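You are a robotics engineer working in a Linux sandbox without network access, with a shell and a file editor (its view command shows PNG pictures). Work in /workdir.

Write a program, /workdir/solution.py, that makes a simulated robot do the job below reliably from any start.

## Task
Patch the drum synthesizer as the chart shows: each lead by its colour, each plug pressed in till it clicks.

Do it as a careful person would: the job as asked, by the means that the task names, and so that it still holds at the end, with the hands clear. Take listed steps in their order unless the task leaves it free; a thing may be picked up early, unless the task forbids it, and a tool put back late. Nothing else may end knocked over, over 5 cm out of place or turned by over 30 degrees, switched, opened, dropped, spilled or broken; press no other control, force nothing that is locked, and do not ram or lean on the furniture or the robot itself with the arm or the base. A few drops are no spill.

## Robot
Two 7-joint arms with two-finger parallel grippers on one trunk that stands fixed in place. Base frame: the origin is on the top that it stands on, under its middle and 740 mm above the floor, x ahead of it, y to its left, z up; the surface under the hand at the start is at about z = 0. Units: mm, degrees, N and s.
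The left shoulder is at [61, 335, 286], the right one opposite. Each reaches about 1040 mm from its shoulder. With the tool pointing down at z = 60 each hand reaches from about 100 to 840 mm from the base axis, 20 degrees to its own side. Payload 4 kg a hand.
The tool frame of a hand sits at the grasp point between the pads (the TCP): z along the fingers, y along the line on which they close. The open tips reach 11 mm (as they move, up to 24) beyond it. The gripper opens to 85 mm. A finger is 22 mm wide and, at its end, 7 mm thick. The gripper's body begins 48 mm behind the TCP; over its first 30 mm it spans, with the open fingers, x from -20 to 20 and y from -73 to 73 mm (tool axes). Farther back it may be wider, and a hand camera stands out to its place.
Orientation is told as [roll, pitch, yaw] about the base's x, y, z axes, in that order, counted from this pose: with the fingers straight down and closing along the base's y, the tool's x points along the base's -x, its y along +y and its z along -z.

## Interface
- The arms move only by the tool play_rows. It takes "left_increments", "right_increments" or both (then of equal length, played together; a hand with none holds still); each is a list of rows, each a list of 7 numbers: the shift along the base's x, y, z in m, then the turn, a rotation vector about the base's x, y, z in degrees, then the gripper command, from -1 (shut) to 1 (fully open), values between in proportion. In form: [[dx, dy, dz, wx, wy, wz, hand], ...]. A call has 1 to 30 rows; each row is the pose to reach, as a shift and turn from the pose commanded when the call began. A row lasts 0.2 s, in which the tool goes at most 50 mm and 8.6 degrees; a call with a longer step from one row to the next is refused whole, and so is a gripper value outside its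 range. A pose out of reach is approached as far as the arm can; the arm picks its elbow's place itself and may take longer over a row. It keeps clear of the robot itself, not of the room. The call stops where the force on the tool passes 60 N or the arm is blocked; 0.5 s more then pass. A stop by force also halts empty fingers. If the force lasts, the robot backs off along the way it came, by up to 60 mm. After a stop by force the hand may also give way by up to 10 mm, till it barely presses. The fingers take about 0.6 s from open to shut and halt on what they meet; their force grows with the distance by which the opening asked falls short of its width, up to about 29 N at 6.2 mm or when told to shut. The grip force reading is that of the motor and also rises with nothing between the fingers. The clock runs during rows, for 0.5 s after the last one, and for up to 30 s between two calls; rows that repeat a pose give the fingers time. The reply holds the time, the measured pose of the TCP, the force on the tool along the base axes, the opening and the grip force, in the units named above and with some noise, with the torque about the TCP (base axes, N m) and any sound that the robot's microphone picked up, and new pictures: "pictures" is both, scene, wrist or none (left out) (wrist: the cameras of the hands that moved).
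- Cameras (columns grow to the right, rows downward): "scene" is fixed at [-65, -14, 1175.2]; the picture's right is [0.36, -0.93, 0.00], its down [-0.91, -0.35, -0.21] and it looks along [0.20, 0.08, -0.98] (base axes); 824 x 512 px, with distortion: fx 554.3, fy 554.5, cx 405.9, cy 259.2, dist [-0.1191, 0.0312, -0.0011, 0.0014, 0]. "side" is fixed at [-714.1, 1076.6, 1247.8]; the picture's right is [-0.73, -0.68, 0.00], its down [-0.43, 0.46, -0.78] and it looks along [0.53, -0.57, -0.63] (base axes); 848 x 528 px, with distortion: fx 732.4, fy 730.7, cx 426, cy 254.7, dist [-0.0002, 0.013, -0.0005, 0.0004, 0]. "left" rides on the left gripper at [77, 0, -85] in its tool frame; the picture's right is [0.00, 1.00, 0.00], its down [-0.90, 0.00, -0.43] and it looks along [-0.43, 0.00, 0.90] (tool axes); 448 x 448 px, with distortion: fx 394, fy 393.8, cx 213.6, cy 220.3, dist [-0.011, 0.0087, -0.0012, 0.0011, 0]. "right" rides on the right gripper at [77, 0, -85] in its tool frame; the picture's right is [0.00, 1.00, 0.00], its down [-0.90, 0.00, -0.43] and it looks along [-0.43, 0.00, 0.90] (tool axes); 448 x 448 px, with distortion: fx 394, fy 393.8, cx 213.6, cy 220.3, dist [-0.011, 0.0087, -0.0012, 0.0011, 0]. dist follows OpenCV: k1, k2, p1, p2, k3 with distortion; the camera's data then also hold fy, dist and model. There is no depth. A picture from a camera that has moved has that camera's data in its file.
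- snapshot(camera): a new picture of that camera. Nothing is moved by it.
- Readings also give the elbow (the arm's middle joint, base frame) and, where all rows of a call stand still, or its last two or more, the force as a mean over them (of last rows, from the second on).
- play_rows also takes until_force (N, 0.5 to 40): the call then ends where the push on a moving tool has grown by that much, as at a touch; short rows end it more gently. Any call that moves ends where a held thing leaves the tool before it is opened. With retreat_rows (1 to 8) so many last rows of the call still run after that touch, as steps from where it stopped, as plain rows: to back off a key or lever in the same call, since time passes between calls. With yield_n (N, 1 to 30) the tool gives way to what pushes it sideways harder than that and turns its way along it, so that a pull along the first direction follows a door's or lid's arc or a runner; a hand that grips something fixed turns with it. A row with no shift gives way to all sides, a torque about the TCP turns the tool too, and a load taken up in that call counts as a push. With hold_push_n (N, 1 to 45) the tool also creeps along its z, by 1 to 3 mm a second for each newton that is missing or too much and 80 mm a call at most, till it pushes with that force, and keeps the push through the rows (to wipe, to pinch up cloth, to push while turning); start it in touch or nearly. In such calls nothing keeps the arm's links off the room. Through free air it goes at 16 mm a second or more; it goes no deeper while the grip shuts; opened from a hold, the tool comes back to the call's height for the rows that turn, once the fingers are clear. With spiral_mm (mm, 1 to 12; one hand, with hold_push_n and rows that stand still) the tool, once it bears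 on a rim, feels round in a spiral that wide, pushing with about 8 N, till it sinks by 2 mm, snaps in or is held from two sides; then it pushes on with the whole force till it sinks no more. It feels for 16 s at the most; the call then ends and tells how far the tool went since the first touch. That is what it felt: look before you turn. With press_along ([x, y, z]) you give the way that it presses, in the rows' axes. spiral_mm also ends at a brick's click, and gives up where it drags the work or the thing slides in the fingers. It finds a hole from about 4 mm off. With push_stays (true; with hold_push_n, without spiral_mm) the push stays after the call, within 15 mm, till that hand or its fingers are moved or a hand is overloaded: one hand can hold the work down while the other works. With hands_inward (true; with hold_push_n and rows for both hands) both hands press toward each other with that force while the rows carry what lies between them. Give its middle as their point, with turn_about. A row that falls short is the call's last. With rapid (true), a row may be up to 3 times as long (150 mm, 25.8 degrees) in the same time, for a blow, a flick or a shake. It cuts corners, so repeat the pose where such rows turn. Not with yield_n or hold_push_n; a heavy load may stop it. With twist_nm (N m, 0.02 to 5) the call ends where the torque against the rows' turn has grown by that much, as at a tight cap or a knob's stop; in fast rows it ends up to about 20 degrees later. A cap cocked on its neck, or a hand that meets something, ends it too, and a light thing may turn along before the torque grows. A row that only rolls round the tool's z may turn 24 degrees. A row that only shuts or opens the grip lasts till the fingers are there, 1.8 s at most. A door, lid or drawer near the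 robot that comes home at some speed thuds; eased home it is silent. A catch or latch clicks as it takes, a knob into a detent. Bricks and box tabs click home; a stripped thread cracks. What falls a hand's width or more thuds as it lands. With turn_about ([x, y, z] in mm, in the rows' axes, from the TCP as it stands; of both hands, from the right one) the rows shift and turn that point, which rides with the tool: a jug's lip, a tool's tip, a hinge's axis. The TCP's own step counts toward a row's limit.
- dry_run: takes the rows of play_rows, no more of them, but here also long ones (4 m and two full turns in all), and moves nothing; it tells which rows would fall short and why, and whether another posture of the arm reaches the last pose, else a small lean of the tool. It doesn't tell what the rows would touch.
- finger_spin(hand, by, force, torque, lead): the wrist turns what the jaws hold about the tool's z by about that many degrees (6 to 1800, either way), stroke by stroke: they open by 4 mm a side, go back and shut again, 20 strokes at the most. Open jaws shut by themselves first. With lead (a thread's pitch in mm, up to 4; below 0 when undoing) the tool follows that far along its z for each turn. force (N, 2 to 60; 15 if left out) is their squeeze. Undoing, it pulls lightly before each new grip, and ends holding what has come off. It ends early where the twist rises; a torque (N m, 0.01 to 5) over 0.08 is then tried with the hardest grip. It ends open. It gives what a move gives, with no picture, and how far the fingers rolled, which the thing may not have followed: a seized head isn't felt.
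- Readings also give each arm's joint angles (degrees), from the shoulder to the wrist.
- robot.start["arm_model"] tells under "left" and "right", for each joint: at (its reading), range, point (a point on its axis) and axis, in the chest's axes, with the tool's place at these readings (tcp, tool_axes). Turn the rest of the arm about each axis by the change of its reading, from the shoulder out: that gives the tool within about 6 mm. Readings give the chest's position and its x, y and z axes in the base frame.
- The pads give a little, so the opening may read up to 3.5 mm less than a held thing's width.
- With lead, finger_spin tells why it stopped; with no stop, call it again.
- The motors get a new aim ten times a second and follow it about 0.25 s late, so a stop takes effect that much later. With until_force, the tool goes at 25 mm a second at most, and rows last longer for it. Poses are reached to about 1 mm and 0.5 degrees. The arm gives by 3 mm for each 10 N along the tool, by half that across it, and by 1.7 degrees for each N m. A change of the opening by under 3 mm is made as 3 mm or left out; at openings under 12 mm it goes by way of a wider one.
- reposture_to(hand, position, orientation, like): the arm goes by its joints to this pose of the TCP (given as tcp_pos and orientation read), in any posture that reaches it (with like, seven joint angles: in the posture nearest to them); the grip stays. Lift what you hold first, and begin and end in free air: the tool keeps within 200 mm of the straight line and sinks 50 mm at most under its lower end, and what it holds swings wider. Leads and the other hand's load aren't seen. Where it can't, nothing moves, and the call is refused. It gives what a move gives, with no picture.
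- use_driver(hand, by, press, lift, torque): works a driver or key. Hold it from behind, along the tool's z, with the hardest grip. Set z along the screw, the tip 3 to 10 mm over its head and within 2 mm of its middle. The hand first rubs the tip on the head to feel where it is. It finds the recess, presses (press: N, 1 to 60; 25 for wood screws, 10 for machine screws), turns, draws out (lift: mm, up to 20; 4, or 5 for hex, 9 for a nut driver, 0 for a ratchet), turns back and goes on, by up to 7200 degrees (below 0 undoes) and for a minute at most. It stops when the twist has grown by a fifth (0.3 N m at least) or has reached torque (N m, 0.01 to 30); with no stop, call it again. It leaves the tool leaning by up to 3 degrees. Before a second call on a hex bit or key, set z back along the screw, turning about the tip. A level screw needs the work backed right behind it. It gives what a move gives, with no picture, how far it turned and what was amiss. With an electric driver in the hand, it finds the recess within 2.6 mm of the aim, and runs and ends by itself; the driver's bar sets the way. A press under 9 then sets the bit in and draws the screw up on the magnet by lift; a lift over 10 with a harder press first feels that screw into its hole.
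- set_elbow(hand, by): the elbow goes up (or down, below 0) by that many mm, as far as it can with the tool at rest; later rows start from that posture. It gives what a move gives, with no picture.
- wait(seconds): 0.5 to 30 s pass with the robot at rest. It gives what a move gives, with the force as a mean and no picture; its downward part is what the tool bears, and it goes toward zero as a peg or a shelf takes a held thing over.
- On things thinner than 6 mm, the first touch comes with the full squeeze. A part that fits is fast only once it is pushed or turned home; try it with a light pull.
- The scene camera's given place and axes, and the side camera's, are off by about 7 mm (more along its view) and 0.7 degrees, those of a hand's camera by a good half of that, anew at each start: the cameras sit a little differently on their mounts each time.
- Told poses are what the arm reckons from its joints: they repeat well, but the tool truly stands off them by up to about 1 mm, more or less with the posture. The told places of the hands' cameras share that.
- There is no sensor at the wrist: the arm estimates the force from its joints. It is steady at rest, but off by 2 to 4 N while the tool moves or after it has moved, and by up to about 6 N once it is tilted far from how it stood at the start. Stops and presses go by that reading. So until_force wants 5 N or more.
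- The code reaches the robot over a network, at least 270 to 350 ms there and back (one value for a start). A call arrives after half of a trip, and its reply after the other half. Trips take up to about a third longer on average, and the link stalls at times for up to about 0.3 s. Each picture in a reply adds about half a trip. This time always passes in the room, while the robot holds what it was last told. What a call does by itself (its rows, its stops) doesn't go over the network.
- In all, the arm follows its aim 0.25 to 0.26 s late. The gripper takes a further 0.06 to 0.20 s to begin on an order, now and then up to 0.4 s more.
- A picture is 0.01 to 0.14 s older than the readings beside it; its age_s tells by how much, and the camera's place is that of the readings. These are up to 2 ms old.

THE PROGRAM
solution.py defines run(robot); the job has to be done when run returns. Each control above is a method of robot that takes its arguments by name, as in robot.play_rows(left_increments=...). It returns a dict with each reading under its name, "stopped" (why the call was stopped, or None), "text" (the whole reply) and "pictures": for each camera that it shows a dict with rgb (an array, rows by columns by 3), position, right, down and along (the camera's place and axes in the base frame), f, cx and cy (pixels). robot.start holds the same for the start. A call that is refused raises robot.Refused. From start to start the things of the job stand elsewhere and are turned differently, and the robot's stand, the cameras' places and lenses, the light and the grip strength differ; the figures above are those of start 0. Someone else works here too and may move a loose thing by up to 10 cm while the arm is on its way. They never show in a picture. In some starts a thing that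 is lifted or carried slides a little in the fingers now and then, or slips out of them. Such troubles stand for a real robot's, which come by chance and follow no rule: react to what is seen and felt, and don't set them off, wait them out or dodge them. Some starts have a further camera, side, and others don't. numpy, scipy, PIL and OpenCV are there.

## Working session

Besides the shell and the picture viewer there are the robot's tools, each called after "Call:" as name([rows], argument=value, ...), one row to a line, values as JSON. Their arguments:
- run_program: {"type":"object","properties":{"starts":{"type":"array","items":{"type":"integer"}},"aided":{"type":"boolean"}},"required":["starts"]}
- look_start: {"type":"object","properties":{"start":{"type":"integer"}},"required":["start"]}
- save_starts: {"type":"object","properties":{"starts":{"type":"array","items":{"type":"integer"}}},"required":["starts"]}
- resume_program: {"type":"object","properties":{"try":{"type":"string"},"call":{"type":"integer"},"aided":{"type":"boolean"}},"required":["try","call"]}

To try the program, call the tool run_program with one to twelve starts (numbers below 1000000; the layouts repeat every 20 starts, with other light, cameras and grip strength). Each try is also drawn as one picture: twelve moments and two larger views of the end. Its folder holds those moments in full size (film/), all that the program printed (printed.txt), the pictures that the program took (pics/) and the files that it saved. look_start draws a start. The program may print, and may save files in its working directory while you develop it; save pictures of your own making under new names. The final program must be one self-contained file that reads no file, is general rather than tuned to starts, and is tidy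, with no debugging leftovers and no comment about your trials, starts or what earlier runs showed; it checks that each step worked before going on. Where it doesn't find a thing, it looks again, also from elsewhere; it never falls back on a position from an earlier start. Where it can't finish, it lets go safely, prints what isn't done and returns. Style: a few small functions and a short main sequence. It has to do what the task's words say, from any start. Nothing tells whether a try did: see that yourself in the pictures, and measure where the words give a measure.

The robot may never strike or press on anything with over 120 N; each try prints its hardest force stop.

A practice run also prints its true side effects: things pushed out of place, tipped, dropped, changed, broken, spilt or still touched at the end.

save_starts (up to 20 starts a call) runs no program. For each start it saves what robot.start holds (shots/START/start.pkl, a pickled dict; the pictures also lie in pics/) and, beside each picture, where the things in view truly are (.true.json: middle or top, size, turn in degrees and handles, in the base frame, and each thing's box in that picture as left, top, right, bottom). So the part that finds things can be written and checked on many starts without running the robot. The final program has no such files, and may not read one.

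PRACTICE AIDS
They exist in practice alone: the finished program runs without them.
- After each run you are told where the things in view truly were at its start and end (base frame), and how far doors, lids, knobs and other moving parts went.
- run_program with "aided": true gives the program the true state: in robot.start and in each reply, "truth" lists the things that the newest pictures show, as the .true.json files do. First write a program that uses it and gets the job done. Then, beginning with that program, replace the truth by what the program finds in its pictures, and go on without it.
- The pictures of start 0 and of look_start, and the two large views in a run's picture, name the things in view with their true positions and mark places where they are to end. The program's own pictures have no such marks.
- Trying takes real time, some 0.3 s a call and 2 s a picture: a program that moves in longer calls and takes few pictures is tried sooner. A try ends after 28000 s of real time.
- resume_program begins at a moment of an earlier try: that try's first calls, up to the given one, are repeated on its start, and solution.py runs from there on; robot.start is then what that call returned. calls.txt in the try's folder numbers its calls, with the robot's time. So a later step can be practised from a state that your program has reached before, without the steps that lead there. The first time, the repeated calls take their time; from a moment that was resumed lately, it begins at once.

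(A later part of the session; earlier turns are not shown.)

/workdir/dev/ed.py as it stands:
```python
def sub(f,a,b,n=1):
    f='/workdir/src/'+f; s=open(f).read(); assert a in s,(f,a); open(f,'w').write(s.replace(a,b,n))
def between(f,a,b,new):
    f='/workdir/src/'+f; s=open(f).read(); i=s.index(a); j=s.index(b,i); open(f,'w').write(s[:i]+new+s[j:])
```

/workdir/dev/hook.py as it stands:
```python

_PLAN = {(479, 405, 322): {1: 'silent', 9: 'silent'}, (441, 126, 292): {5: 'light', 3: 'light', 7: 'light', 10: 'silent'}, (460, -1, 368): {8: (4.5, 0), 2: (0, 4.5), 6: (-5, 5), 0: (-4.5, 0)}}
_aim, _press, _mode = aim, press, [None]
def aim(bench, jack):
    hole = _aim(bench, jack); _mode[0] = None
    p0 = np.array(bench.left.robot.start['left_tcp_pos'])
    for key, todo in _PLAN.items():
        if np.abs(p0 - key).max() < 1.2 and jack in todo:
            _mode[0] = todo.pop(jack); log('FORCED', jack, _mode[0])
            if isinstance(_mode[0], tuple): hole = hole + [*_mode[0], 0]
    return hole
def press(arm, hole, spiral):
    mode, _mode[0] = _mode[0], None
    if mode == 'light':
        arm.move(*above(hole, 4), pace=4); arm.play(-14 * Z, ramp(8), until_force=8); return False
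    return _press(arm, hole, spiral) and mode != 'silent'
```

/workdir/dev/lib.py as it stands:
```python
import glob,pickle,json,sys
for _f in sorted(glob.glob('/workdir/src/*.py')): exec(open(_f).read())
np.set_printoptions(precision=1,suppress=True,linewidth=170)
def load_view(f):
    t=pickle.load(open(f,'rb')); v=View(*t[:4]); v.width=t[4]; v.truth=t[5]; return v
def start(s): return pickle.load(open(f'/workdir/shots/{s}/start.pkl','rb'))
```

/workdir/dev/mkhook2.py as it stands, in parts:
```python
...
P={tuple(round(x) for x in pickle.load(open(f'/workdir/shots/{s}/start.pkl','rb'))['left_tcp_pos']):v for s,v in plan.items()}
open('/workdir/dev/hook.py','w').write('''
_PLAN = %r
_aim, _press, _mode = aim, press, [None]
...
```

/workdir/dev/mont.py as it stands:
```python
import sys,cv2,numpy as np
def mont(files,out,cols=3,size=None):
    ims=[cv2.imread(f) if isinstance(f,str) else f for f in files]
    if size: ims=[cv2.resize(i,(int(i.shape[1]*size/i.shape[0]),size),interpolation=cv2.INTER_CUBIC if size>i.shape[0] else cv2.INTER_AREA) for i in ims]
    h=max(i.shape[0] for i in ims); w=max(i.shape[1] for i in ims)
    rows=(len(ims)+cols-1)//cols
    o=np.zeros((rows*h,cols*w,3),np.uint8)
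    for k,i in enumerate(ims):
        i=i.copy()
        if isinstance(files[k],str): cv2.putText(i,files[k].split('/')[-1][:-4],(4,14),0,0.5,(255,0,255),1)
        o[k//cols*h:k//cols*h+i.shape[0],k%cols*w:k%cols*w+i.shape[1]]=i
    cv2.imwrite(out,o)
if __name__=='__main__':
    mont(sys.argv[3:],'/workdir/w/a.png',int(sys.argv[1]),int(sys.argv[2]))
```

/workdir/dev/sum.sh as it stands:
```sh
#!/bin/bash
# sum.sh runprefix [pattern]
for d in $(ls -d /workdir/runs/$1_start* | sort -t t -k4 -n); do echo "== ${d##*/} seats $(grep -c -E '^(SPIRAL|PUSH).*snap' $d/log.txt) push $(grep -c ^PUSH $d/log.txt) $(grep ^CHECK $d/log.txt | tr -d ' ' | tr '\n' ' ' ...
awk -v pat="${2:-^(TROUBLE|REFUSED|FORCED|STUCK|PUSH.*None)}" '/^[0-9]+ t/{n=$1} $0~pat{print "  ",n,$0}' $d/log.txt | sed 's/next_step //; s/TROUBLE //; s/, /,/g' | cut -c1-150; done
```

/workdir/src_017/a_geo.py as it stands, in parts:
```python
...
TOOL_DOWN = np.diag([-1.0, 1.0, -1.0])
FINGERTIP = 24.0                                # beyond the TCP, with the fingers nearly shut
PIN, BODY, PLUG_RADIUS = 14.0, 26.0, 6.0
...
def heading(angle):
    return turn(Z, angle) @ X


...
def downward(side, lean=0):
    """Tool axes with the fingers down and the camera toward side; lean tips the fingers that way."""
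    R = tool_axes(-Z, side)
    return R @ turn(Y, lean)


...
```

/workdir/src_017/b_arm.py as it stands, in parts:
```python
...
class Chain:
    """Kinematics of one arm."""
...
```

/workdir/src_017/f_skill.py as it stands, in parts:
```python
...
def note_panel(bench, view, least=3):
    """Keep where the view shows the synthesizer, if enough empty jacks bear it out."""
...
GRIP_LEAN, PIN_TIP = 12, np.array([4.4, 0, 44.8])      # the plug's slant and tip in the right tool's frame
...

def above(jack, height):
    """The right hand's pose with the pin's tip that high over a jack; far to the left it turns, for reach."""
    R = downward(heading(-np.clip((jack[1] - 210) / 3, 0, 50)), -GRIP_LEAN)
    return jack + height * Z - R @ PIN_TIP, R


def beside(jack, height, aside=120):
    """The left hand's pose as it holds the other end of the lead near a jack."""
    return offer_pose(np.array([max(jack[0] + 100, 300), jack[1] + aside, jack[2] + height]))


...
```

Call:
run_program(starts=[8,1312,1002,2003,3004,4005,5006,6007,7009,8011,9014,10008], aided=true)

```text
start 8: the program ran to its end; ended at 1010 s after 472 calls; force stops 0; side effects: none; picture: runs/017_start8/film.png
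truly, at the start (base frame, mm): yellow patch lead middle [324.0, -303.0, 3.0]; yellow patch plug middle [304.0, -200.0, 6.0], turned 8.0 degrees; yellow patch plug middle [344.0, -200.0, 6.0], turned 2.0 degrees; red patch lead middle [185.0, -311.0, 3.0]; red patch plug middle [166.0, -208.0, 6.0], turned 8.0 degrees; red patch plug middle [206.0, -208.0, 6.0], turned 2.0 degrees; blue patch lead middle [298.0, 421.0, 3.0]; blue patch plug middle [273.0, 319.0, 6.0], turned 162.0 degrees; blue patch plug middle [237.0, 336.0, 6.0], turned 157.0 degrees; green patch lead middle [143.0, 435.0, 3.0]; green patch plug middle [184.0, 339.0, 6.0], turned -161.0 degrees; green patch plug middle [145.0, 331.0, 6.0], turned -166.0 degrees; orange patch lead middle [255.0, -310.0, 3.0]; orange patch plug middle [235.0, -207.0, 6.0], turned 8.0 degrees; orange patch plug middle [275.0, -207.0, 6.0], turned 2.0 degrees; patch chart middle [516.0, 314.0, 133.0], turned -88.0 degrees
truly, at the end (base frame, mm): yellow patch lead middle [166.0, 165.0, 75.0]; yellow patch plug middle [186.0, 97.0, 61.0], turned -89.0 degrees; yellow patch plug middle [233.0, 206.0, 61.0], turned 6.0 degrees; red patch lead middle [172.0, 85.0, 105.0]; red patch plug middle [236.0, -10.0, 61.0], turned -88.0 degrees; red patch plug middle [185.0, 205.0, 61.0], turned 4.0 degrees; blue patch lead middle [169.0, 78.0, 93.0]; blue patch plug middle [188.0, -11.0, 61.0], turned -102.0 degrees; blue patch plug middle [234.0, 152.0, 61.0], turned 21.0 degrees; green patch lead middle [165.0, 84.0, 111.0]; green patch plug middle [235.0, 44.0, 61.0], turned -87.0 degrees; green patch plug middle [186.0, 151.0, 61.0], turned 9.0 degrees; orange patch lead middle [160.0, -24.0, 100.0]; orange patch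 plug middle [236.0, -64.0, 61.0], turned -91.0 degrees; orange patch plug middle [187.0, 43.0, 61.0], turned 19.0 degrees; patch chart middle [516.0, 314.0, 133.0], turned -88.0 degrees
All leads are patched.

start 1312: the program ran to its end; ended at 1016 s after 476 calls; force stops 0; side effects: none; picture: runs/017_start1312/film.png
truly, at the start (base frame, mm): yellow patch lead middle [323.0, -251.0, 3.0]; yellow patch plug middle [304.0, -147.0, 6.0], turned 5.0 degrees; yellow patch plug middle [344.0, -148.0, 6.0], turned 0.0 degrees; red patch lead middle [195.0, -267.0, 3.0]; red patch plug middle [164.0, -167.0, 6.0], turned 25.0 degrees; red patch plug middle [204.0, -161.0, 6.0], turned 11.0 degrees; blue patch lead middle [296.0, 521.0, 3.0]; blue patch plug middle [265.0, 421.0, 6.0], turned 159.0 degrees; blue patch plug middle [230.0, 440.0, 6.0], turned 154.0 degrees; green patch lead middle [183.0, 476.0, 3.0]; green patch plug middle [202.0, 373.0, 6.0], turned -173.0 degrees; green patch plug middle [163.0, 373.0, 6.0], turned -178.0 degrees; orange patch lead middle [258.0, -260.0, 3.0]; orange patch plug middle [235.0, -157.0, 6.0], turned 4.0 degrees; orange patch plug middle [275.0, -157.0, 6.0], turned 2.0 degrees; patch chart middle [515.0, 321.0, 133.0], turned -91.0 degrees
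truly, at the end (base frame, mm): yellow patch lead middle [181.0, 186.0, 73.0]; yellow patch plug middle [249.0, 243.0, 61.0], turned -9.0 degrees; yellow patch plug middle [193.0, 138.0, 61.0], turned -85.0 degrees; red patch lead middle [185.0, 122.0, 84.0]; red patch plug middle [234.0, 27.0, 61.0], turned -91.0 degrees; red patch plug middle [201.0, 246.0, 61.0], turned -11.0 degrees; blue patch lead middle [169.0, 113.0, 90.0]; blue patch plug middle [186.0, 31.0, 61.0], turned -92.0 degrees; blue patch plug middle [245.0, 189.0, 61.0], turned 18.0 degrees; green patch lead middle [168.0, 118.0, 93.0]; green patch plug middle [237.0, 81.0, 61.0], turned -91.0 degrees; green patch plug middle [197.0, 192.0, 61.0], turned 19.0 degrees; orange patch lead middle [207.0, 28.0, 86.0]; orange patch plug middle [190.0, 85.0, 61.0], turned 7.0 degrees; orange patch plug middle [230.0, -27.0, 61.0], turned -89.0 degrees; patch chart middle [515.0, 321.0, 133.0], turned -91.0 degrees
All leads are patched.

start 1002: the program ran to its end; ended at 1054 s after 479 calls; force stops 0; side effects: none; picture: runs/017_start1002/film.png
truly, at the start (base frame, mm): yellow patch lead middle [333.0, -207.0, 3.0]; yellow patch plug middle [309.0, -104.0, 6.0], turned 3.0 degrees; yellow patch plug middle [349.0, -104.0, 6.0], turned 2.0 degrees; red patch lead middle [171.0, -209.0, 3.0]; red patch plug middle [162.0, -105.0, 6.0], turned 2.0 degrees; red patch plug middle [202.0, -109.0, 6.0], turned -4.0 degrees; blue patch lead middle [226.0, 561.0, 3.0]; blue patch plug middle [261.0, 462.0, 6.0], turned -164.0 degrees; blue patch plug middle [221.0, 456.0, 6.0], turned -169.0 degrees; green patch lead middle [155.0, 542.0, 3.0]; green patch plug middle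 [184.0, 442.0, 6.0], turned -167.0 degrees; green patch plug middle [145.0, 438.0, 6.0], turned -172.0 degrees; orange patch lead middle [268.0, -199.0, 3.0]; orange patch plug middle [237.0, -100.0, 6.0], turned 27.0 degrees; orange patch plug middle [276.0, -93.0, 6.0], turned 12.0 degrees; patch chart middle [506.0, 399.0, 133.0], turned -95.0 degrees
truly, at the end (base frame, mm): yellow patch lead middle [178.0, 263.0, 73.0]; yellow patch plug middle [187.0, 196.0, 61.0], turned -89.0 degrees; yellow patch plug middle [249.0, 297.0, 61.0], turned -5.0 degrees; red patch lead middle [172.0, 186.0, 103.0]; red patch plug middle [220.0, 83.0, 61.0], turned -93.0 degrees; red patch plug middle [202.0, 303.0, 61.0], turned -24.0 degrees; blue patch lead middle [168.0, 180.0, 92.0]; blue patch plug middle [172.0, 89.0, 61.0], turned -100.0 degrees; blue patch plug middle [242.0, 243.0, 61.0], turned 4.0 degrees; green patch lead middle [187.0, 175.0, 91.0]; green patch plug middle [194.0, 250.0, 61.0], turned -11.0 degrees; green patch plug middle [227.0, 136.0, 61.0], turned -88.0 degrees; orange patch lead middle [145.0, 73.0, 111.0]; orange patch plug middle [213.0, 29.0, 61.0], turned -88.0 degrees; orange patch plug middle [180.0, 142.0, 61.0], turned 3.0 degrees; patch chart middle [506.0, 399.0, 133.0], turned -95.0 degrees
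All leads are patched.

start 2003: the program ran to its end; ended at 976 s after 452 calls; force stops 1, the hardest at 60 N; side effects: none; picture: runs/017_start2003/film.png
truly, at the start (base frame, mm): yellow patch lead middle [318.0, -313.0, 3.0]; yellow patch plug middle [304.0, -209.0, 6.0], turned 3.0 degrees; yellow patch plug middle [344.0, -212.0, 6.0], turned -2.0 degrees; red patch lead middle [214.0, -304.0, 5.0]; red patch plug middle [160.0, -214.0, 6.0], turned 41.0 degrees; red patch plug middle [197.0, -200.0, 6.0], turned 23.0 degrees; blue patch lead middle [270.0, 478.0, 3.0]; blue patch plug middle [284.0, 374.0, 6.0], turned -176.0 degrees; blue patch plug middle [244.0, 377.0, 6.0], turned 179.0 degrees; green patch lead middle [184.0, 465.0, 3.0]; green patch plug middle [183.0, 361.0, 6.0], turned 176.0 degrees; green patch plug middle [144.0, 369.0, 6.0], turned 171.0 degrees; orange patch lead middle [255.0, -310.0, 4.0]; orange patch plug middle [235.0, -207.0, 6.0], turned 19.0 degrees; orange patch plug middle [275.0, -207.0, 6.0], turned 2.0 degrees; patch chart middle [506.0, 274.0, 133.0], turned -89.0 degrees
truly, at the end (base frame, mm): yellow patch lead middle [163.0, 129.0, 74.0]; yellow patch plug middle [185.0, 63.0, 61.0], turned -85.0 degrees; yellow patch plug middle [231.0, 172.0, 61.0], turned 3.0 degrees; red patch lead middle [175.0, 49.0, 86.0]; red patch plug middle [234.0, -44.0, 61.0], turned -95.0 degrees; red patch plug middle [183.0, 171.0, 61.0], turned 14.0 degrees; blue patch lead middle [167.0, 43.0, 86.0]; blue patch plug middle [186.0, -45.0, 61.0], turned -100.0 degrees; blue patch plug middle [232.0, 118.0, 61.0], turned 18.0 degrees; green patch lead middle [161.0, 42.0, 96.0]; green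 patch plug middle [233.0, 10.0, 61.0], turned -89.0 degrees; green patch plug middle [184.0, 117.0, 61.0], turned 28.0 degrees; orange patch lead middle [207.0, -43.0, 88.0]; orange patch plug middle [185.0, 9.0, 61.0], turned 15.0 degrees; orange patch plug middle [234.0, -98.0, 61.0], turned -106.0 degrees; patch chart middle [506.0, 274.0, 133.0], turned -89.0 degrees
All leads are patched.

start 3004: the program ran to its end; ended at 1043 s after 481 calls; force stops 0; side effects: none; picture: runs/017_start3004/film.png
truly, at the start (base frame, mm): yellow patch lead middle [335.0, -379.0, 3.0]; yellow patch plug middle [305.0, -279.0, 6.0], turned 14.0 degrees; yellow patch plug middle [344.0, -275.0, 6.0], turned 8.0 degrees; red patch lead middle [188.0, -357.0, 3.0]; red patch plug middle [164.0, -255.0, 6.0], turned 12.0 degrees; red patch plug middle [204.0, -253.0, 6.0], turned 5.0 degrees; blue patch lead middle [255.0, 423.0, 3.0]; blue patch plug middle [264.0, 319.0, 6.0], turned -179.0 degrees; blue patch plug middle [224.0, 323.0, 6.0], turned 176.0 degrees; green patch lead middle [166.0, 365.0, 3.0]; green patch plug middle [192.0, 264.0, 6.0], turned -169.0 degrees; orange patch lead middle [256.0, -360.0, 3.0]; orange patch plug middle [235.0, -257.0, 6.0], turned 7.0 degrees; orange patch plug middle [275.0, -257.0, 6.0], turned 2.0 degrees; grey brush tray middle [515.0, -415.0, 11.0], turned -90.0 degrees; blue band t-shirt middle [555.0, -119.0, 35.0], its own corners (two of the hem, then the upper outer ends) [[560.0, -39.0, 2.0], [578.0, -114.0, 1.0], [457.0, -136.0, 1.0], [628.0, -59.0, 3.0]], the middle of its top edge [502.0, -211.0, 2.0], 17% lying open
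truly, at the end (base frame, mm): yellow patch lead middle [181.0, 78.0, 73.0]; yellow patch plug middle [236.0, 147.0, 61.0], turned 0.0 degrees; yellow patch plug middle [204.0, 33.0, 61.0], turned -86.0 degrees; red patch lead middle [219.0, 20.0, 75.0]; red patch plug middle [189.0, 140.0, 61.0], turned 12.0 degrees; red patch plug middle [267.0, -67.0, 61.0], turned -86.0 degrees; blue patch lead middle [189.0, 9.0, 80.0]; blue patch plug middle [220.0, -74.0, 61.0], turned -90.0 degrees; blue patch plug middle [244.0, 93.0, 61.0], turned 24.0 degrees; green patch lead middle [181.0, 16.0, 95.0]; green patch plug middle [259.0, -14.0, 61.0], turned -86.0 degrees; green patch plug middle [197.0, 87.0, 61.0], turned 20.0 degrees; orange patch lead middle [240.0, -70.0, 88.0]; orange patch plug middle [212.0, -20.0, 61.0], turned 5.0 degrees; orange patch plug middle [275.0, -120.0, 61.0], turned -90.0 degrees; patch chart middle [503.0, 221.0, 133.0], turned -91.0 degrees
All leads are patched.

start 4005: the program ran to its end; ended at 967 s after 457 calls; force stops 0; side effects: dc yellow is still touched; picture: runs/017_start4005/film.png
truly, at the start (base frame, mm): yellow patch lead middle [273.0, -210.0, 3.0]; yellow patch plug middle [253.0, -106.0, 6.0], turned 9.0 degrees; yellow patch plug middle [293.0, -106.0, 6.0], turned 2.0 degrees; red patch lead middle [124.0, -203.0, 3.0]; red patch plug middle [112.0, -99.0, 6.0], turned 4.0 degrees; red patch plug middle [152.0, -102.0, 6.0], turned -2.0 degrees; blue patch lead middle [185.0, 559.0, 4.0]; blue patch plug middle [233.0, 466.0, 6.0], turned -153.0 degrees; blue patch plug middle [195.0, 455.0, 6.0], turned -178.0 degrees; green patch lead middle [151.0, 509.0, 3.0]; green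 patch plug middle [132.0, 405.0, 6.0], turned 159.0 degrees; green patch plug middle [95.0, 422.0, 6.0], turned 158.0 degrees; orange patch lead middle [205.0, -210.0, 3.0]; orange patch plug middle [185.0, -106.0, 6.0], turned 8.0 degrees; orange patch plug middle [225.0, -106.0, 6.0], turned 2.0 degrees; patch chart middle [484.0, 394.0, 133.0], turned -87.0 degrees
truly, at the end (base frame, mm): yellow patch lead middle [133.0, 251.0, 86.0]; yellow patch plug middle [158.0, 184.0, 61.0], turned -74.0 degrees; yellow patch plug middle [198.0, 296.0, 61.0], turned -27.0 degrees; red patch lead middle [148.0, 170.0, 77.0]; red patch plug middle [150.0, 292.0, 61.0], turned -25.0 degrees; red patch plug middle [215.0, 81.0, 61.0], turned -94.0 degrees; blue patch lead middle [137.0, 161.0, 84.0]; blue patch plug middle [167.0, 77.0, 61.0], turned -100.0 degrees; blue patch plug middle [202.0, 242.0, 61.0], turned 3.0 degrees; green patch lead middle [133.0, 163.0, 91.0]; green patch plug middle [211.0, 134.0, 61.0], turned -105.0 degrees; green patch plug middle [154.0, 238.0, 61.0], turned 36.0 degrees; orange patch lead middle [149.0, 51.0, 81.0]; orange patch plug middle [163.0, 131.0, 61.0], turned -7.0 degrees; orange patch plug middle [219.0, 27.0, 61.0], turned -91.0 degrees; patch chart middle [484.0, 394.0, 133.0], turned -87.0 degrees
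All leads are patched.

start 5006: the program ran to its end; ended at 1001 s after 460 calls; force stops 0; side effects: none; picture: runs/017_start5006/film.png
truly, at the start (base frame, mm): yellow patch lead middle [331.0, -173.0, 3.0]; yellow patch plug middle [307.0, -70.0, 6.0], turned 10.0 degrees; yellow patch plug middle [347.0, -69.0, 6.0], turned 4.0 degrees; red patch lead middle [180.0, -218.0, 3.0]; red patch plug middle [163.0, -115.0, 6.0], turned 7.0 degrees; red patch plug middle [202.0, -116.0, 6.0], turned 1.0 degrees; blue patch lead middle [238.0, 583.0, 3.0]; blue patch plug middle [271.0, 484.0, 6.0], turned -165.0 degrees; blue patch plug middle [231.0, 479.0, 6.0], turned -170.0 degrees; green patch lead middle [176.0, 534.0, 3.0]; green patch plug middle [198.0, 432.0, 6.0], turned -172.0 degrees; green patch plug middle [158.0, 431.0, 6.0], turned -177.0 degrees; orange patch lead middle [256.0, -190.0, 3.0]; orange patch plug middle [233.0, -88.0, 6.0], turned 9.0 degrees; orange patch plug middle [273.0, -87.0, 6.0], turned 4.0 degrees; blue band t-shirt middle [555.0, 31.0, 35.0], its own corners (two of the hem, then the upper outer ends) [[560.0, 111.0, 2.0], [578.0, 36.0, 1.0], [457.0, 14.0, 1.0], [628.0, 91.0, 3.0]], the middle of its top edge [502.0, -61.0, 2.0], 17% lying open
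truly, at the end (base frame, mm): yellow patch lead middle [179.0, 274.0, 73.0]; yellow patch plug middle [198.0, 206.0, 61.0], turned -88.0 degrees; yellow patch plug middle [243.0, 315.0, 61.0], turned -26.0 degrees; red patch lead middle [190.0, 191.0, 76.0]; red patch plug middle [195.0, 314.0, 61.0], turned -29.0 degrees; red patch plug middle [249.0, 100.0, 61.0], turned -90.0 degrees; blue patch lead middle [176.0, 187.0, 92.0]; blue patch plug middle [201.0, 98.0, 61.0], turned -106.0 degrees; blue patch plug middle [244.0, 262.0, 61.0], turned -10.0 degrees; green patch lead middle [201.0, 186.0, 90.0]; green patch plug middle [196.0, 260.0, 61.0], turned -10.0 degrees; green patch plug middle [247.0, 153.0, 61.0], turned -90.0 degrees; orange patch lead middle [223.0, 97.0, 90.0]; orange patch plug middle [199.0, 152.0, 61.0], turned 12.0 degrees; orange patch plug middle [250.0, 46.0, 61.0], turned -91.0 degrees; patch chart middle [547.0, 388.0, 133.0], turned -88.0 degrees
All leads are patched.

start 6007: the program ran to its end; ended at 972 s after 454 calls; force stops 0; side effects: none; picture: runs/017_start6007/film.png
truly, at the start (base frame, mm): yellow patch lead middle [360.0, -272.0, 3.0]; yellow patch plug middle [310.0, -180.0, 6.0], turned 26.0 degrees; yellow patch plug middle [347.0, -168.0, 6.0], turned 20.0 degrees; red patch lead middle [187.0, -309.0, 3.0]; red patch plug middle [167.0, -206.0, 6.0], turned 8.0 degrees; red patch plug middle [207.0, -206.0, 6.0], turned 2.0 degrees; blue patch lead middle [243.0, 464.0, 3.0]; blue patch plug middle [273.0, 364.0, 6.0], turned -167.0 degrees; blue patch plug middle [233.0, 360.0, 6.0], turned -172.0 degrees; green patch lead middle [150.0, 418.0, 3.0]; green patch plug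 middle [196.0, 325.0, 6.0], turned -157.0 degrees; green patch plug middle [158.0, 314.0, 6.0], turned -162.0 degrees; orange patch lead middle [255.0, -310.0, 3.0]; orange patch plug middle [235.0, -207.0, 6.0], turned 8.0 degrees; orange patch plug middle [275.0, -207.0, 6.0], turned 2.0 degrees; patch chart middle [538.0, 308.0, 133.0], turned -95.0 degrees
truly, at the end (base frame, mm): yellow patch lead middle [164.0, 123.0, 73.0]; yellow patch plug middle [203.0, 202.0, 61.0], turned 7.0 degrees; yellow patch plug middle [199.0, 84.0, 61.0], turned -85.0 degrees; red patch lead middle [214.0, 73.0, 81.0]; red patch plug middle [159.0, 184.0, 61.0], turned 2.0 degrees; red patch plug middle [284.0, 1.0, 61.0], turned -86.0 degrees; blue patch lead middle [184.0, 57.0, 83.0]; blue patch plug middle [240.0, -17.0, 61.0], turned -99.0 degrees; blue patch plug middle [223.0, 152.0, 61.0], turned 17.0 degrees; green patch lead middle [178.0, 64.0, 98.0]; green patch plug middle [264.0, 51.0, 61.0], turned -87.0 degrees; green patch plug middle [179.0, 134.0, 61.0], turned 11.0 degrees; orange patch lead middle [217.0, -31.0, 117.0]; orange patch plug middle [304.0, -49.0, 61.0], turned -89.0 degrees; orange patch plug middle [219.0, 34.0, 63.0], turned 7.0 degrees; patch chart middle [538.0, 308.0, 133.0], turned -95.0 degrees
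All leads are patched.

start 7009: the program ran to its end; ended at 956 s after 454 calls; force stops 0; side effects: none; picture: runs/017_start7009/film.png
truly, at the start (base frame, mm): yellow patch lead middle [328.0, -270.0, 3.0]; yellow patch plug middle [309.0, -167.0, 6.0], turned 7.0 degrees; yellow patch plug middle [349.0, -168.0, 6.0], turned 1.0 degrees; red patch lead middle [169.0, -246.0, 3.0]; red patch plug middle [160.0, -141.0, 6.0], turned 2.0 degrees; red patch plug middle [200.0, -145.0, 6.0], turned -4.0 degrees; blue patch lead middle [275.0, 537.0, 3.0]; blue patch plug middle [275.0, 433.0, 6.0], turned 177.0 degrees; blue patch plug middle [236.0, 440.0, 6.0], turned 171.0 degrees; green patch lead middle [145.0, 477.0, 3.0]; green patch plug middle [192.0, 383.0, 6.0], turned -157.0 degrees; green patch plug middle [153.0, 373.0, 6.0], turned -162.0 degrees; orange patch lead middle [259.0, -238.0, 3.0]; orange patch plug middle [239.0, -136.0, 6.0], turned 8.0 degrees; orange patch plug middle [278.0, -135.0, 6.0], turned 2.0 degrees; patch chart middle [510.0, 343.0, 133.0], turned -99.0 degrees
truly, at the end (base frame, mm): yellow patch lead middle [172.0, 166.0, 72.0]; yellow patch plug middle [228.0, 235.0, 61.0], turned 0.0 degrees; yellow patch plug middle [195.0, 122.0, 61.0], turned -87.0 degrees; red patch lead middle [208.0, 107.0, 76.0]; red patch plug middle [180.0, 229.0, 61.0], turned -5.0 degrees; red patch plug middle [257.0, 21.0, 61.0], turned -85.0 degrees; blue patch lead middle [174.0, 95.0, 80.0]; blue patch plug middle [235.0, 181.0, 61.0], turned 15.0 degrees; green patch lead middle [176.0, 107.0, 88.0]; green patch plug middle [249.0, 74.0, 61.0], turned -84.0 degrees; green patch plug middle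 [188.0, 175.0, 61.0], turned 16.0 degrees; orange patch lead middle [229.0, 18.0, 91.0]; orange patch plug middle [202.0, 68.0, 61.0], turned 8.0 degrees; orange patch plug middle [264.0, -33.0, 61.0], turned -91.0 degrees; patch chart middle [510.0, 343.0, 133.0], turned -99.0 degrees; grey brush tray middle [515.0, -315.0, 11.0], turned -90.0 degrees
All leads are patched.

start 8011: the program ran to its end; ended at 963 s after 462 calls; force stops 0; side effects: none; picture: runs/017_start8011/film.png
truly, at the start (base frame, mm): yellow patch lead middle [348.0, -300.0, 3.0]; yellow patch plug middle [310.0, -203.0, 6.0], turned 19.0 degrees; yellow patch plug middle [349.0, -195.0, 6.0], turned 13.0 degrees; red patch lead middle [191.0, -315.0, 3.0]; red patch plug middle [164.0, -214.0, 6.0], turned 16.0 degrees; red patch plug middle [203.0, -210.0, 6.0], turned 8.0 degrees; blue patch lead middle [267.0, 435.0, 3.0]; blue patch plug middle [272.0, 331.0, 6.0], turned 180.0 degrees; blue patch plug middle [233.0, 336.0, 6.0], turned 175.0 degrees; green patch lead middle [156.0, 449.0, 3.0]; green patch plug middle [185.0, 348.0, 6.0], turned -167.0 degrees; green patch plug middle [145.0, 345.0, 6.0], turned -172.0 degrees; orange patch lead middle [258.0, -310.0, 3.0]; orange patch plug middle [235.0, -207.0, 6.0], turned 5.0 degrees; orange patch plug middle [275.0, -207.0, 6.0], turned 2.0 degrees; grey brush tray middle [515.0, -365.0, 11.0], turned -90.0 degrees
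truly, at the end (base frame, mm): yellow patch lead middle [202.0, 143.0, 70.0]; yellow patch plug middle [213.0, 77.0, 61.0], turned -88.0 degrees; yellow patch plug middle [269.0, 181.0, 61.0], turned 11.0 degrees; red patch lead middle [208.0, 60.0, 76.0]; red patch plug middle [221.0, 185.0, 61.0], turned 3.0 degrees; red patch plug middle [253.0, -34.0, 61.0], turned -89.0 degrees; blue patch lead middle [186.0, 52.0, 95.0]; blue patch plug middle [206.0, -31.0, 61.0], turned -100.0 degrees; blue patch plug middle [265.0, 127.0, 61.0], turned 20.0 degrees; green patch lead middle [190.0, 57.0, 94.0]; green patch plug middle [257.0, 20.0, 61.0], turned -89.0 degrees; green patch plug middle [217.0, 131.0, 61.0], turned 24.0 degrees; orange patch lead middle [229.0, -36.0, 85.0]; orange patch plug middle [210.0, 23.0, 61.0], turned 5.0 degrees; orange patch plug middle [250.0, -88.0, 61.0], turned -91.0 degrees; patch chart middle [539.0, 273.0, 133.0], turned -100.0 degrees
All leads are patched.

start 9014: the program ran to its end; ended at 961 s after 455 calls; force stops 1, the hardest at 60 N; side effects: none; picture: runs/017_start9014/film.png
truly, at the start (base frame, mm): yellow patch lead middle [323.0, -310.0, 3.0]; yellow patch plug middle [303.0, -207.0, 6.0], turned 8.0 degrees; yellow patch plug middle [343.0, -207.0, 6.0], turned 2.0 degrees; red patch lead middle [187.0, -309.0, 3.0]; red patch plug middle [167.0, -206.0, 6.0], turned 8.0 degrees; red patch plug middle [207.0, -206.0, 6.0], turned 2.0 degrees; blue patch lead middle [234.0, 468.0, 3.0]; blue patch plug middle [271.0, 371.0, 6.0], turned -162.0 degrees; blue patch plug middle [232.0, 364.0, 6.0], turned -168.0 degrees; green patch lead middle [161.0, 461.0, 3.0]; green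 patch plug middle [181.0, 358.0, 6.0], turned -173.0 degrees; green patch plug middle [141.0, 358.0, 6.0], turned -178.0 degrees; orange patch lead middle [255.0, -307.0, 3.0]; orange patch plug middle [234.0, -204.0, 6.0], turned 9.0 degrees; orange patch plug middle [274.0, -203.0, 6.0], turned 3.0 degrees; patch chart middle [532.0, 303.0, 133.0], turned -101.0 degrees
truly, at the end (base frame, mm): yellow patch lead middle [184.0, 148.0, 75.0]; yellow patch plug middle [247.0, 212.0, 61.0], turned -1.0 degrees; yellow patch plug middle [204.0, 101.0, 61.0], turned -90.0 degrees; red patch lead middle [190.0, 88.0, 97.0]; blue patch lead middle [189.0, 83.0, 87.0]; blue patch plug middle [209.0, -6.0, 61.0], turned -96.0 degrees; blue patch plug middle [250.0, 158.0, 61.0], turned 10.0 degrees; green patch lead middle [182.0, 86.0, 105.0]; green patch plug middle [254.0, 50.0, 61.0], turned -88.0 degrees; green patch plug middle [202.0, 155.0, 61.0], turned 16.0 degrees; orange patch lead middle [230.0, -5.0, 91.0]; orange patch plug middle [207.0, 48.0, 61.0], turned 20.0 degrees; orange patch plug middle [260.0, -58.0, 61.0], turned -108.0 degrees; patch chart middle [532.0, 303.0, 133.0], turned -101.0 degrees; grey brush tray middle [515.0, -365.0, 11.0], turned -90.0 degrees
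All leads are patched.

start 10008: the program ran to its end; ended at 1029 s after 463 calls; force stops 0; side effects: none; picture: runs/017_start10008/film.png
truly, at the start (base frame, mm): yellow patch lead middle [324.0, -303.0, 3.0]; yellow patch plug middle [304.0, -200.0, 6.0], turned 8.0 degrees; yellow patch plug middle [344.0, -200.0, 6.0], turned 2.0 degrees; red patch lead middle [185.0, -311.0, 3.0]; red patch plug middle [166.0, -208.0, 6.0], turned 8.0 degrees; red patch plug middle [206.0, -208.0, 6.0], turned 2.0 degrees; blue patch lead middle [298.0, 421.0, 3.0]; blue patch plug middle [273.0, 319.0, 6.0], turned 162.0 degrees; blue patch plug middle [237.0, 336.0, 6.0], turned 157.0 degrees; green patch lead middle [143.0, 435.0, 3.0]; green patch plug middle [184.0, 339.0, 6.0], turned -161.0 degrees; green patch plug middle [145.0, 331.0, 6.0], turned -166.0 degrees; orange patch lead middle [255.0, -310.0, 3.0]; orange patch plug middle [235.0, -207.0, 6.0], turned 8.0 degrees; orange patch plug middle [275.0, -207.0, 6.0], turned 2.0 degrees; patch chart middle [516.0, 314.0, 133.0], turned -88.0 degrees
truly, at the end (base frame, mm): yellow patch lead middle [168.0, 165.0, 71.0]; yellow patch plug middle [186.0, 97.0, 61.0], turned -91.0 degrees; yellow patch plug middle [233.0, 206.0, 61.0], turned 8.0 degrees; red patch lead middle [179.0, 81.0, 76.0]; red patch plug middle [185.0, 205.0, 61.0], turned 4.0 degrees; red patch plug middle [236.0, -10.0, 61.0], turned -95.0 degrees; blue patch lead middle [163.0, 72.0, 84.0]; blue patch plug middle [188.0, -11.0, 61.0], turned -103.0 degrees; blue patch plug middle [234.0, 152.0, 61.0], turned 24.0 degrees; green patch lead middle [166.0, 82.0, 106.0]; green patch plug middle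 [235.0, 44.0, 61.0], turned -87.0 degrees; green patch plug middle [186.0, 151.0, 61.0], turned 11.0 degrees; orange patch lead middle [209.0, -11.0, 85.0]; orange patch plug middle [187.0, 44.0, 61.0], turned 5.0 degrees; orange patch plug middle [236.0, -64.0, 61.0], turned -90.0 degrees; patch chart middle [516.0, 314.0, 133.0], turned -88.0 degrees
All leads are patched.
```

```bash
cd /workdir && dev/sum.sh 017
```

```text
== 017_start10008 seats 10 push 1 CHECK[4,11]  All leads are patched.
   445 PUSH [-0.9,0.2,-18.2] None
== 017_start1002 seats 10 push 2 CHECK[4,11]  All leads are patched.
   57 yellow the left hand missed the hanging pin
== 017_start1312 seats 10 push 0 CHECK[4,11]  All leads are patched.
== 017_start2003 seats 10 push 1 CHECK[4,11]  All leads are patched.
== 017_start3004 seats 10 push 3 CHECK[4,11]  All leads are patched.
== 017_start4005 seats 10 push 0 CHECK[4,11]  All leads are patched.
== 017_start5006 seats 10 push 1 CHECK[4,11]  All leads are patched.
== 017_start6007 seats 10 push 1 CHECK[4,11]  All leads are patched.
== 017_start7009 seats 10 push 1 CHECK[4,9,11]  All leads are patched.
== 017_start8 seats 10 push 2 CHECK[4,11]  All leads are patched.
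   382 orange the grasp missed the plug
== 017_start8011 seats 10 push 2 CHECK[4,11]  All leads are patched.
   173 PUSH [0.1,0.4,-15.1] None
== 017_start9014 seats 10 push 2 CHECK[4,11]  All leads are patched.
```

```bash
cd /workdir
cp -r src src_017; ls runs/017_start4005/film | tail -4; python3 dev/mont.py 2 620 $(ls runs/017_start4005/v*.png | tail -1) $(ls runs/017_start7009/v*.png | tail -1) $(ls runs/017_start4005/film/* | tail -2); python3 - <<'E'
exec(open('/workdir/dev/lib.py').read())
for r in ('7009','9014'):
    v=load_view(sorted(glob.glob(f'/workdir/runs/017_start{r}/v*.pkl'))[-1]); print(r,[(t['name'][:3],t['centre']) for t in v.truth if 'plug' in t['name']])
E
```

```text
08_575s.png
09_749s.png
10_832s.png
11_967s.png
7009 [('yel', [228.0, 235.0, 61.0]), ('yel', [195.0, 122.0, 61.0]), ('red', [180.0, 229.0, 61.0]), ('red', [257.0, 21.0, 61.0]), ('blu', [209.0, 15.0, 61.0]), ('blu', [235.0, 181.0, 61.0]), ('gre', [249.0, 74.0, 61.0]), ('gre', [188.0, 175.0, 61.0]), ('ora', [202.0, 68.0, 61.0]), ('ora', [264.0, -33.0, 61.0])]
9014 [('yel', [247.0, 212.0, 61.0]), ('yel', [204.0, 101.0, 61.0]), ('red', [257.0, -4.0, 61.0]), ('red', [199.0, 209.0, 61.0]), ('blu', [209.0, -6.0, 61.0]), ('blu', [250.0, 158.0, 61.0]), ('gre', [254.0, 50.0, 61.0]), ('gre', [202.0, 155.0, 61.0]), ('ora', [207.0, 48.0, 61.0]), ('ora', [260.0, -58.0, 61.0])]
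```

View /workdir/w/a.png

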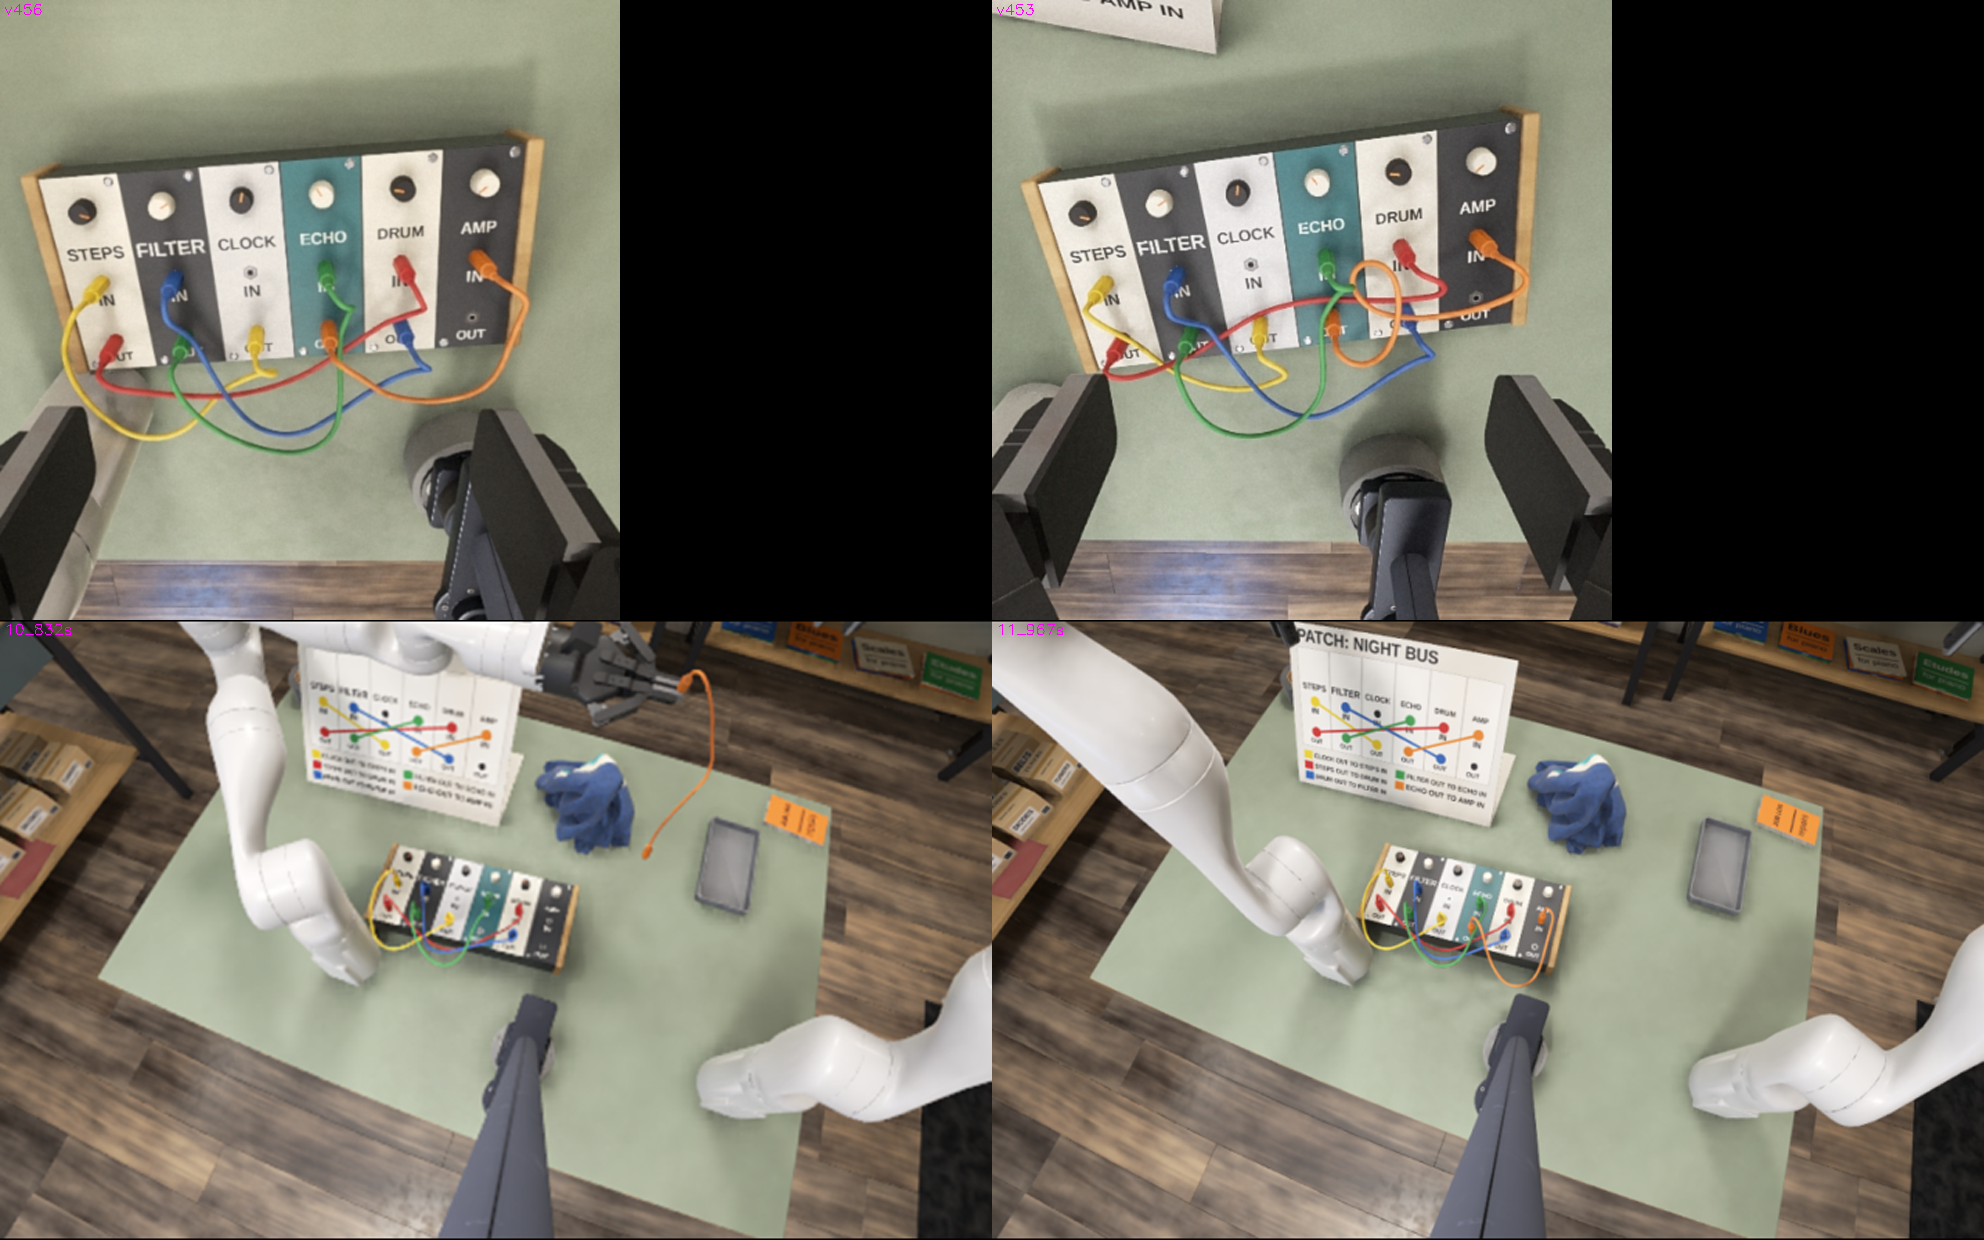

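```bash
cd /workdir && python3 - <<'E'
exec(open('/workdir/dev/ed.py').read())
between('f_skill.py','def above(','def beside(','''def above(jack, height):
    """The right hand's pose with the pin's tip that high over a jack; at the end of its reach it turns."""
    wrist = jack + 73 * X - RIGHT_SHOULDER
    R = downward(heading(-np.clip(0.8 * (np.hypot(*wrist[:2]) - 670), 0, 50)), -GRIP_LEAN)
    return jack + height * Z - R @ PIN_TIP, R


''')
sub('a_geo.py','FINGERTIP = 24.0','RIGHT_SHOULDER = np.array([61, -335, 286])\nFINGERTIP = 24.0')
E
python3 - <<'E'
exec(open('/workdir/dev/lib.py').read())
print({tuple(np.round(Chain(start(s),'right').point[1]/3).astype(int)*3) for s in range(20)})
ch=Chain(start(0),'right'); worst=[]
class B: pass
log=lambda *a:0
for run in sorted(glob.glob('/workdir/runs/01[347]_start*')):
    import re
    pn=[int(l.split()[0]) for l in open(run+'/log.txt') if re.match(r'\d+ t\d+ look_from/_logged_look/look r',l)]
    if not pn: continue
    b=B(); b.panel=None; note_panel(b,load_view(run+'/v%03d.pkl'%pn[0]),5); J=b.panel.jacks; lay=int(run.split('start')[1])%20
    poses=[above(J[j]+a,h) for j in (0,1,2,3) for a,h in ((0,90),(np.array([15,-30,25]),45),(20*Y,1))]+[above(J[5]+70*X,250),above(J[5],230),above(J[[0,5]].mean(0)+40*X,125),above(J[5]+45*X,126)]
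    d=[np.linalg.norm(p-310*R[:,2]-ch.point[1]) for p,R in poses]
    R=above(J[0],0)[1]
    worst.append((lay,J[0][:2].round().tolist(),round(b.panel.yaw),round(np.degrees(np.arctan2(R[1,0],R[0,0]))),round(max(d)),int(np.argmax(d)),round(np.linalg.norm(J[0][:2]-[61,335])-46)))
for w in sorted({w[0]:w for w in worst}.values()): print(w)
E
python3 - <<'E'
plan={(187,196):{1:'silent',9:'silent'},(185,63):{5:'light',3:'light',7:'light',10:'silent'},(204,33):{8:(4.5,0),2:(0,4.5),6:(-5,5),0:(-4.5,0)}}
s=open('/workdir/dev/hook.py').read().split('\n'); s[1]='_PLAN = %r'%plan
s='\n'.join(s).replace("np.array(bench.left.robot.start['left_tcp_pos'])","bench.panel.jacks[5][:2]").replace('< 1.2','< 4')
open('/workdir/dev/hook.py','w').write(s)
E
```

```text
{(np.int64(57), np.int64(-336), np.int64(285)), (np.int64(57), np.int64(-333), np.int64(285)), (np.int64(63), np.int64(-333), np.int64(285)), (np.int64(60), np.int64(-336), np.int64(285))}
(0, [201.0, 181.0], 11, 0, 598, 12, 162)
(1, [197.0, 177.0], 15, 0, 595, 12, 162)
(2, [252.0, 294.0], -7, -10, 700, 0, 149)
(3, [232.0, 172.0], 1, 0, 601, 12, 191)
(4, [237.0, 148.0], 8, 0, 591, 12, 211)
(5, [197.0, 296.0], 5, 0, 694, 0, 95)
(6, [243.0, 317.0], 1, -24, 709, 12, 137)
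(7, [204.0, 203.0], 22, 0, 621, 12, 149)
(8, [235.0, 206.0], 1, 0, 628, 0, 171)
(9, [229.0, 235.0], 8, 0, 651, 0, 149)
(10, [306.0, 166.0], -23, 0, 631, 12, 251)
(11, [271.0, 181.0], -4, 0, 623, 12, 214)
(12, [249.0, 243.0], -4, 0, 665, 0, 163)
(13, [280.0, 194.0], -8, 0, 637, 0, 215)
(14, [249.0, 211.0], 3, 0, 638, 0, 179)
(15, [251.0, 186.0], -2, 0, 618, 12, 195)
(16, [260.0, 217.0], -2, 0, 647, 0, 185)
(17, [200.0, 199.0], 19, 0, 615, 12, 149)
(18, [198.0, 169.0], 22, 0, 597, 12, 169)
(19, [261.0, 231.0], -10, 0, 660, 0, 180)
```

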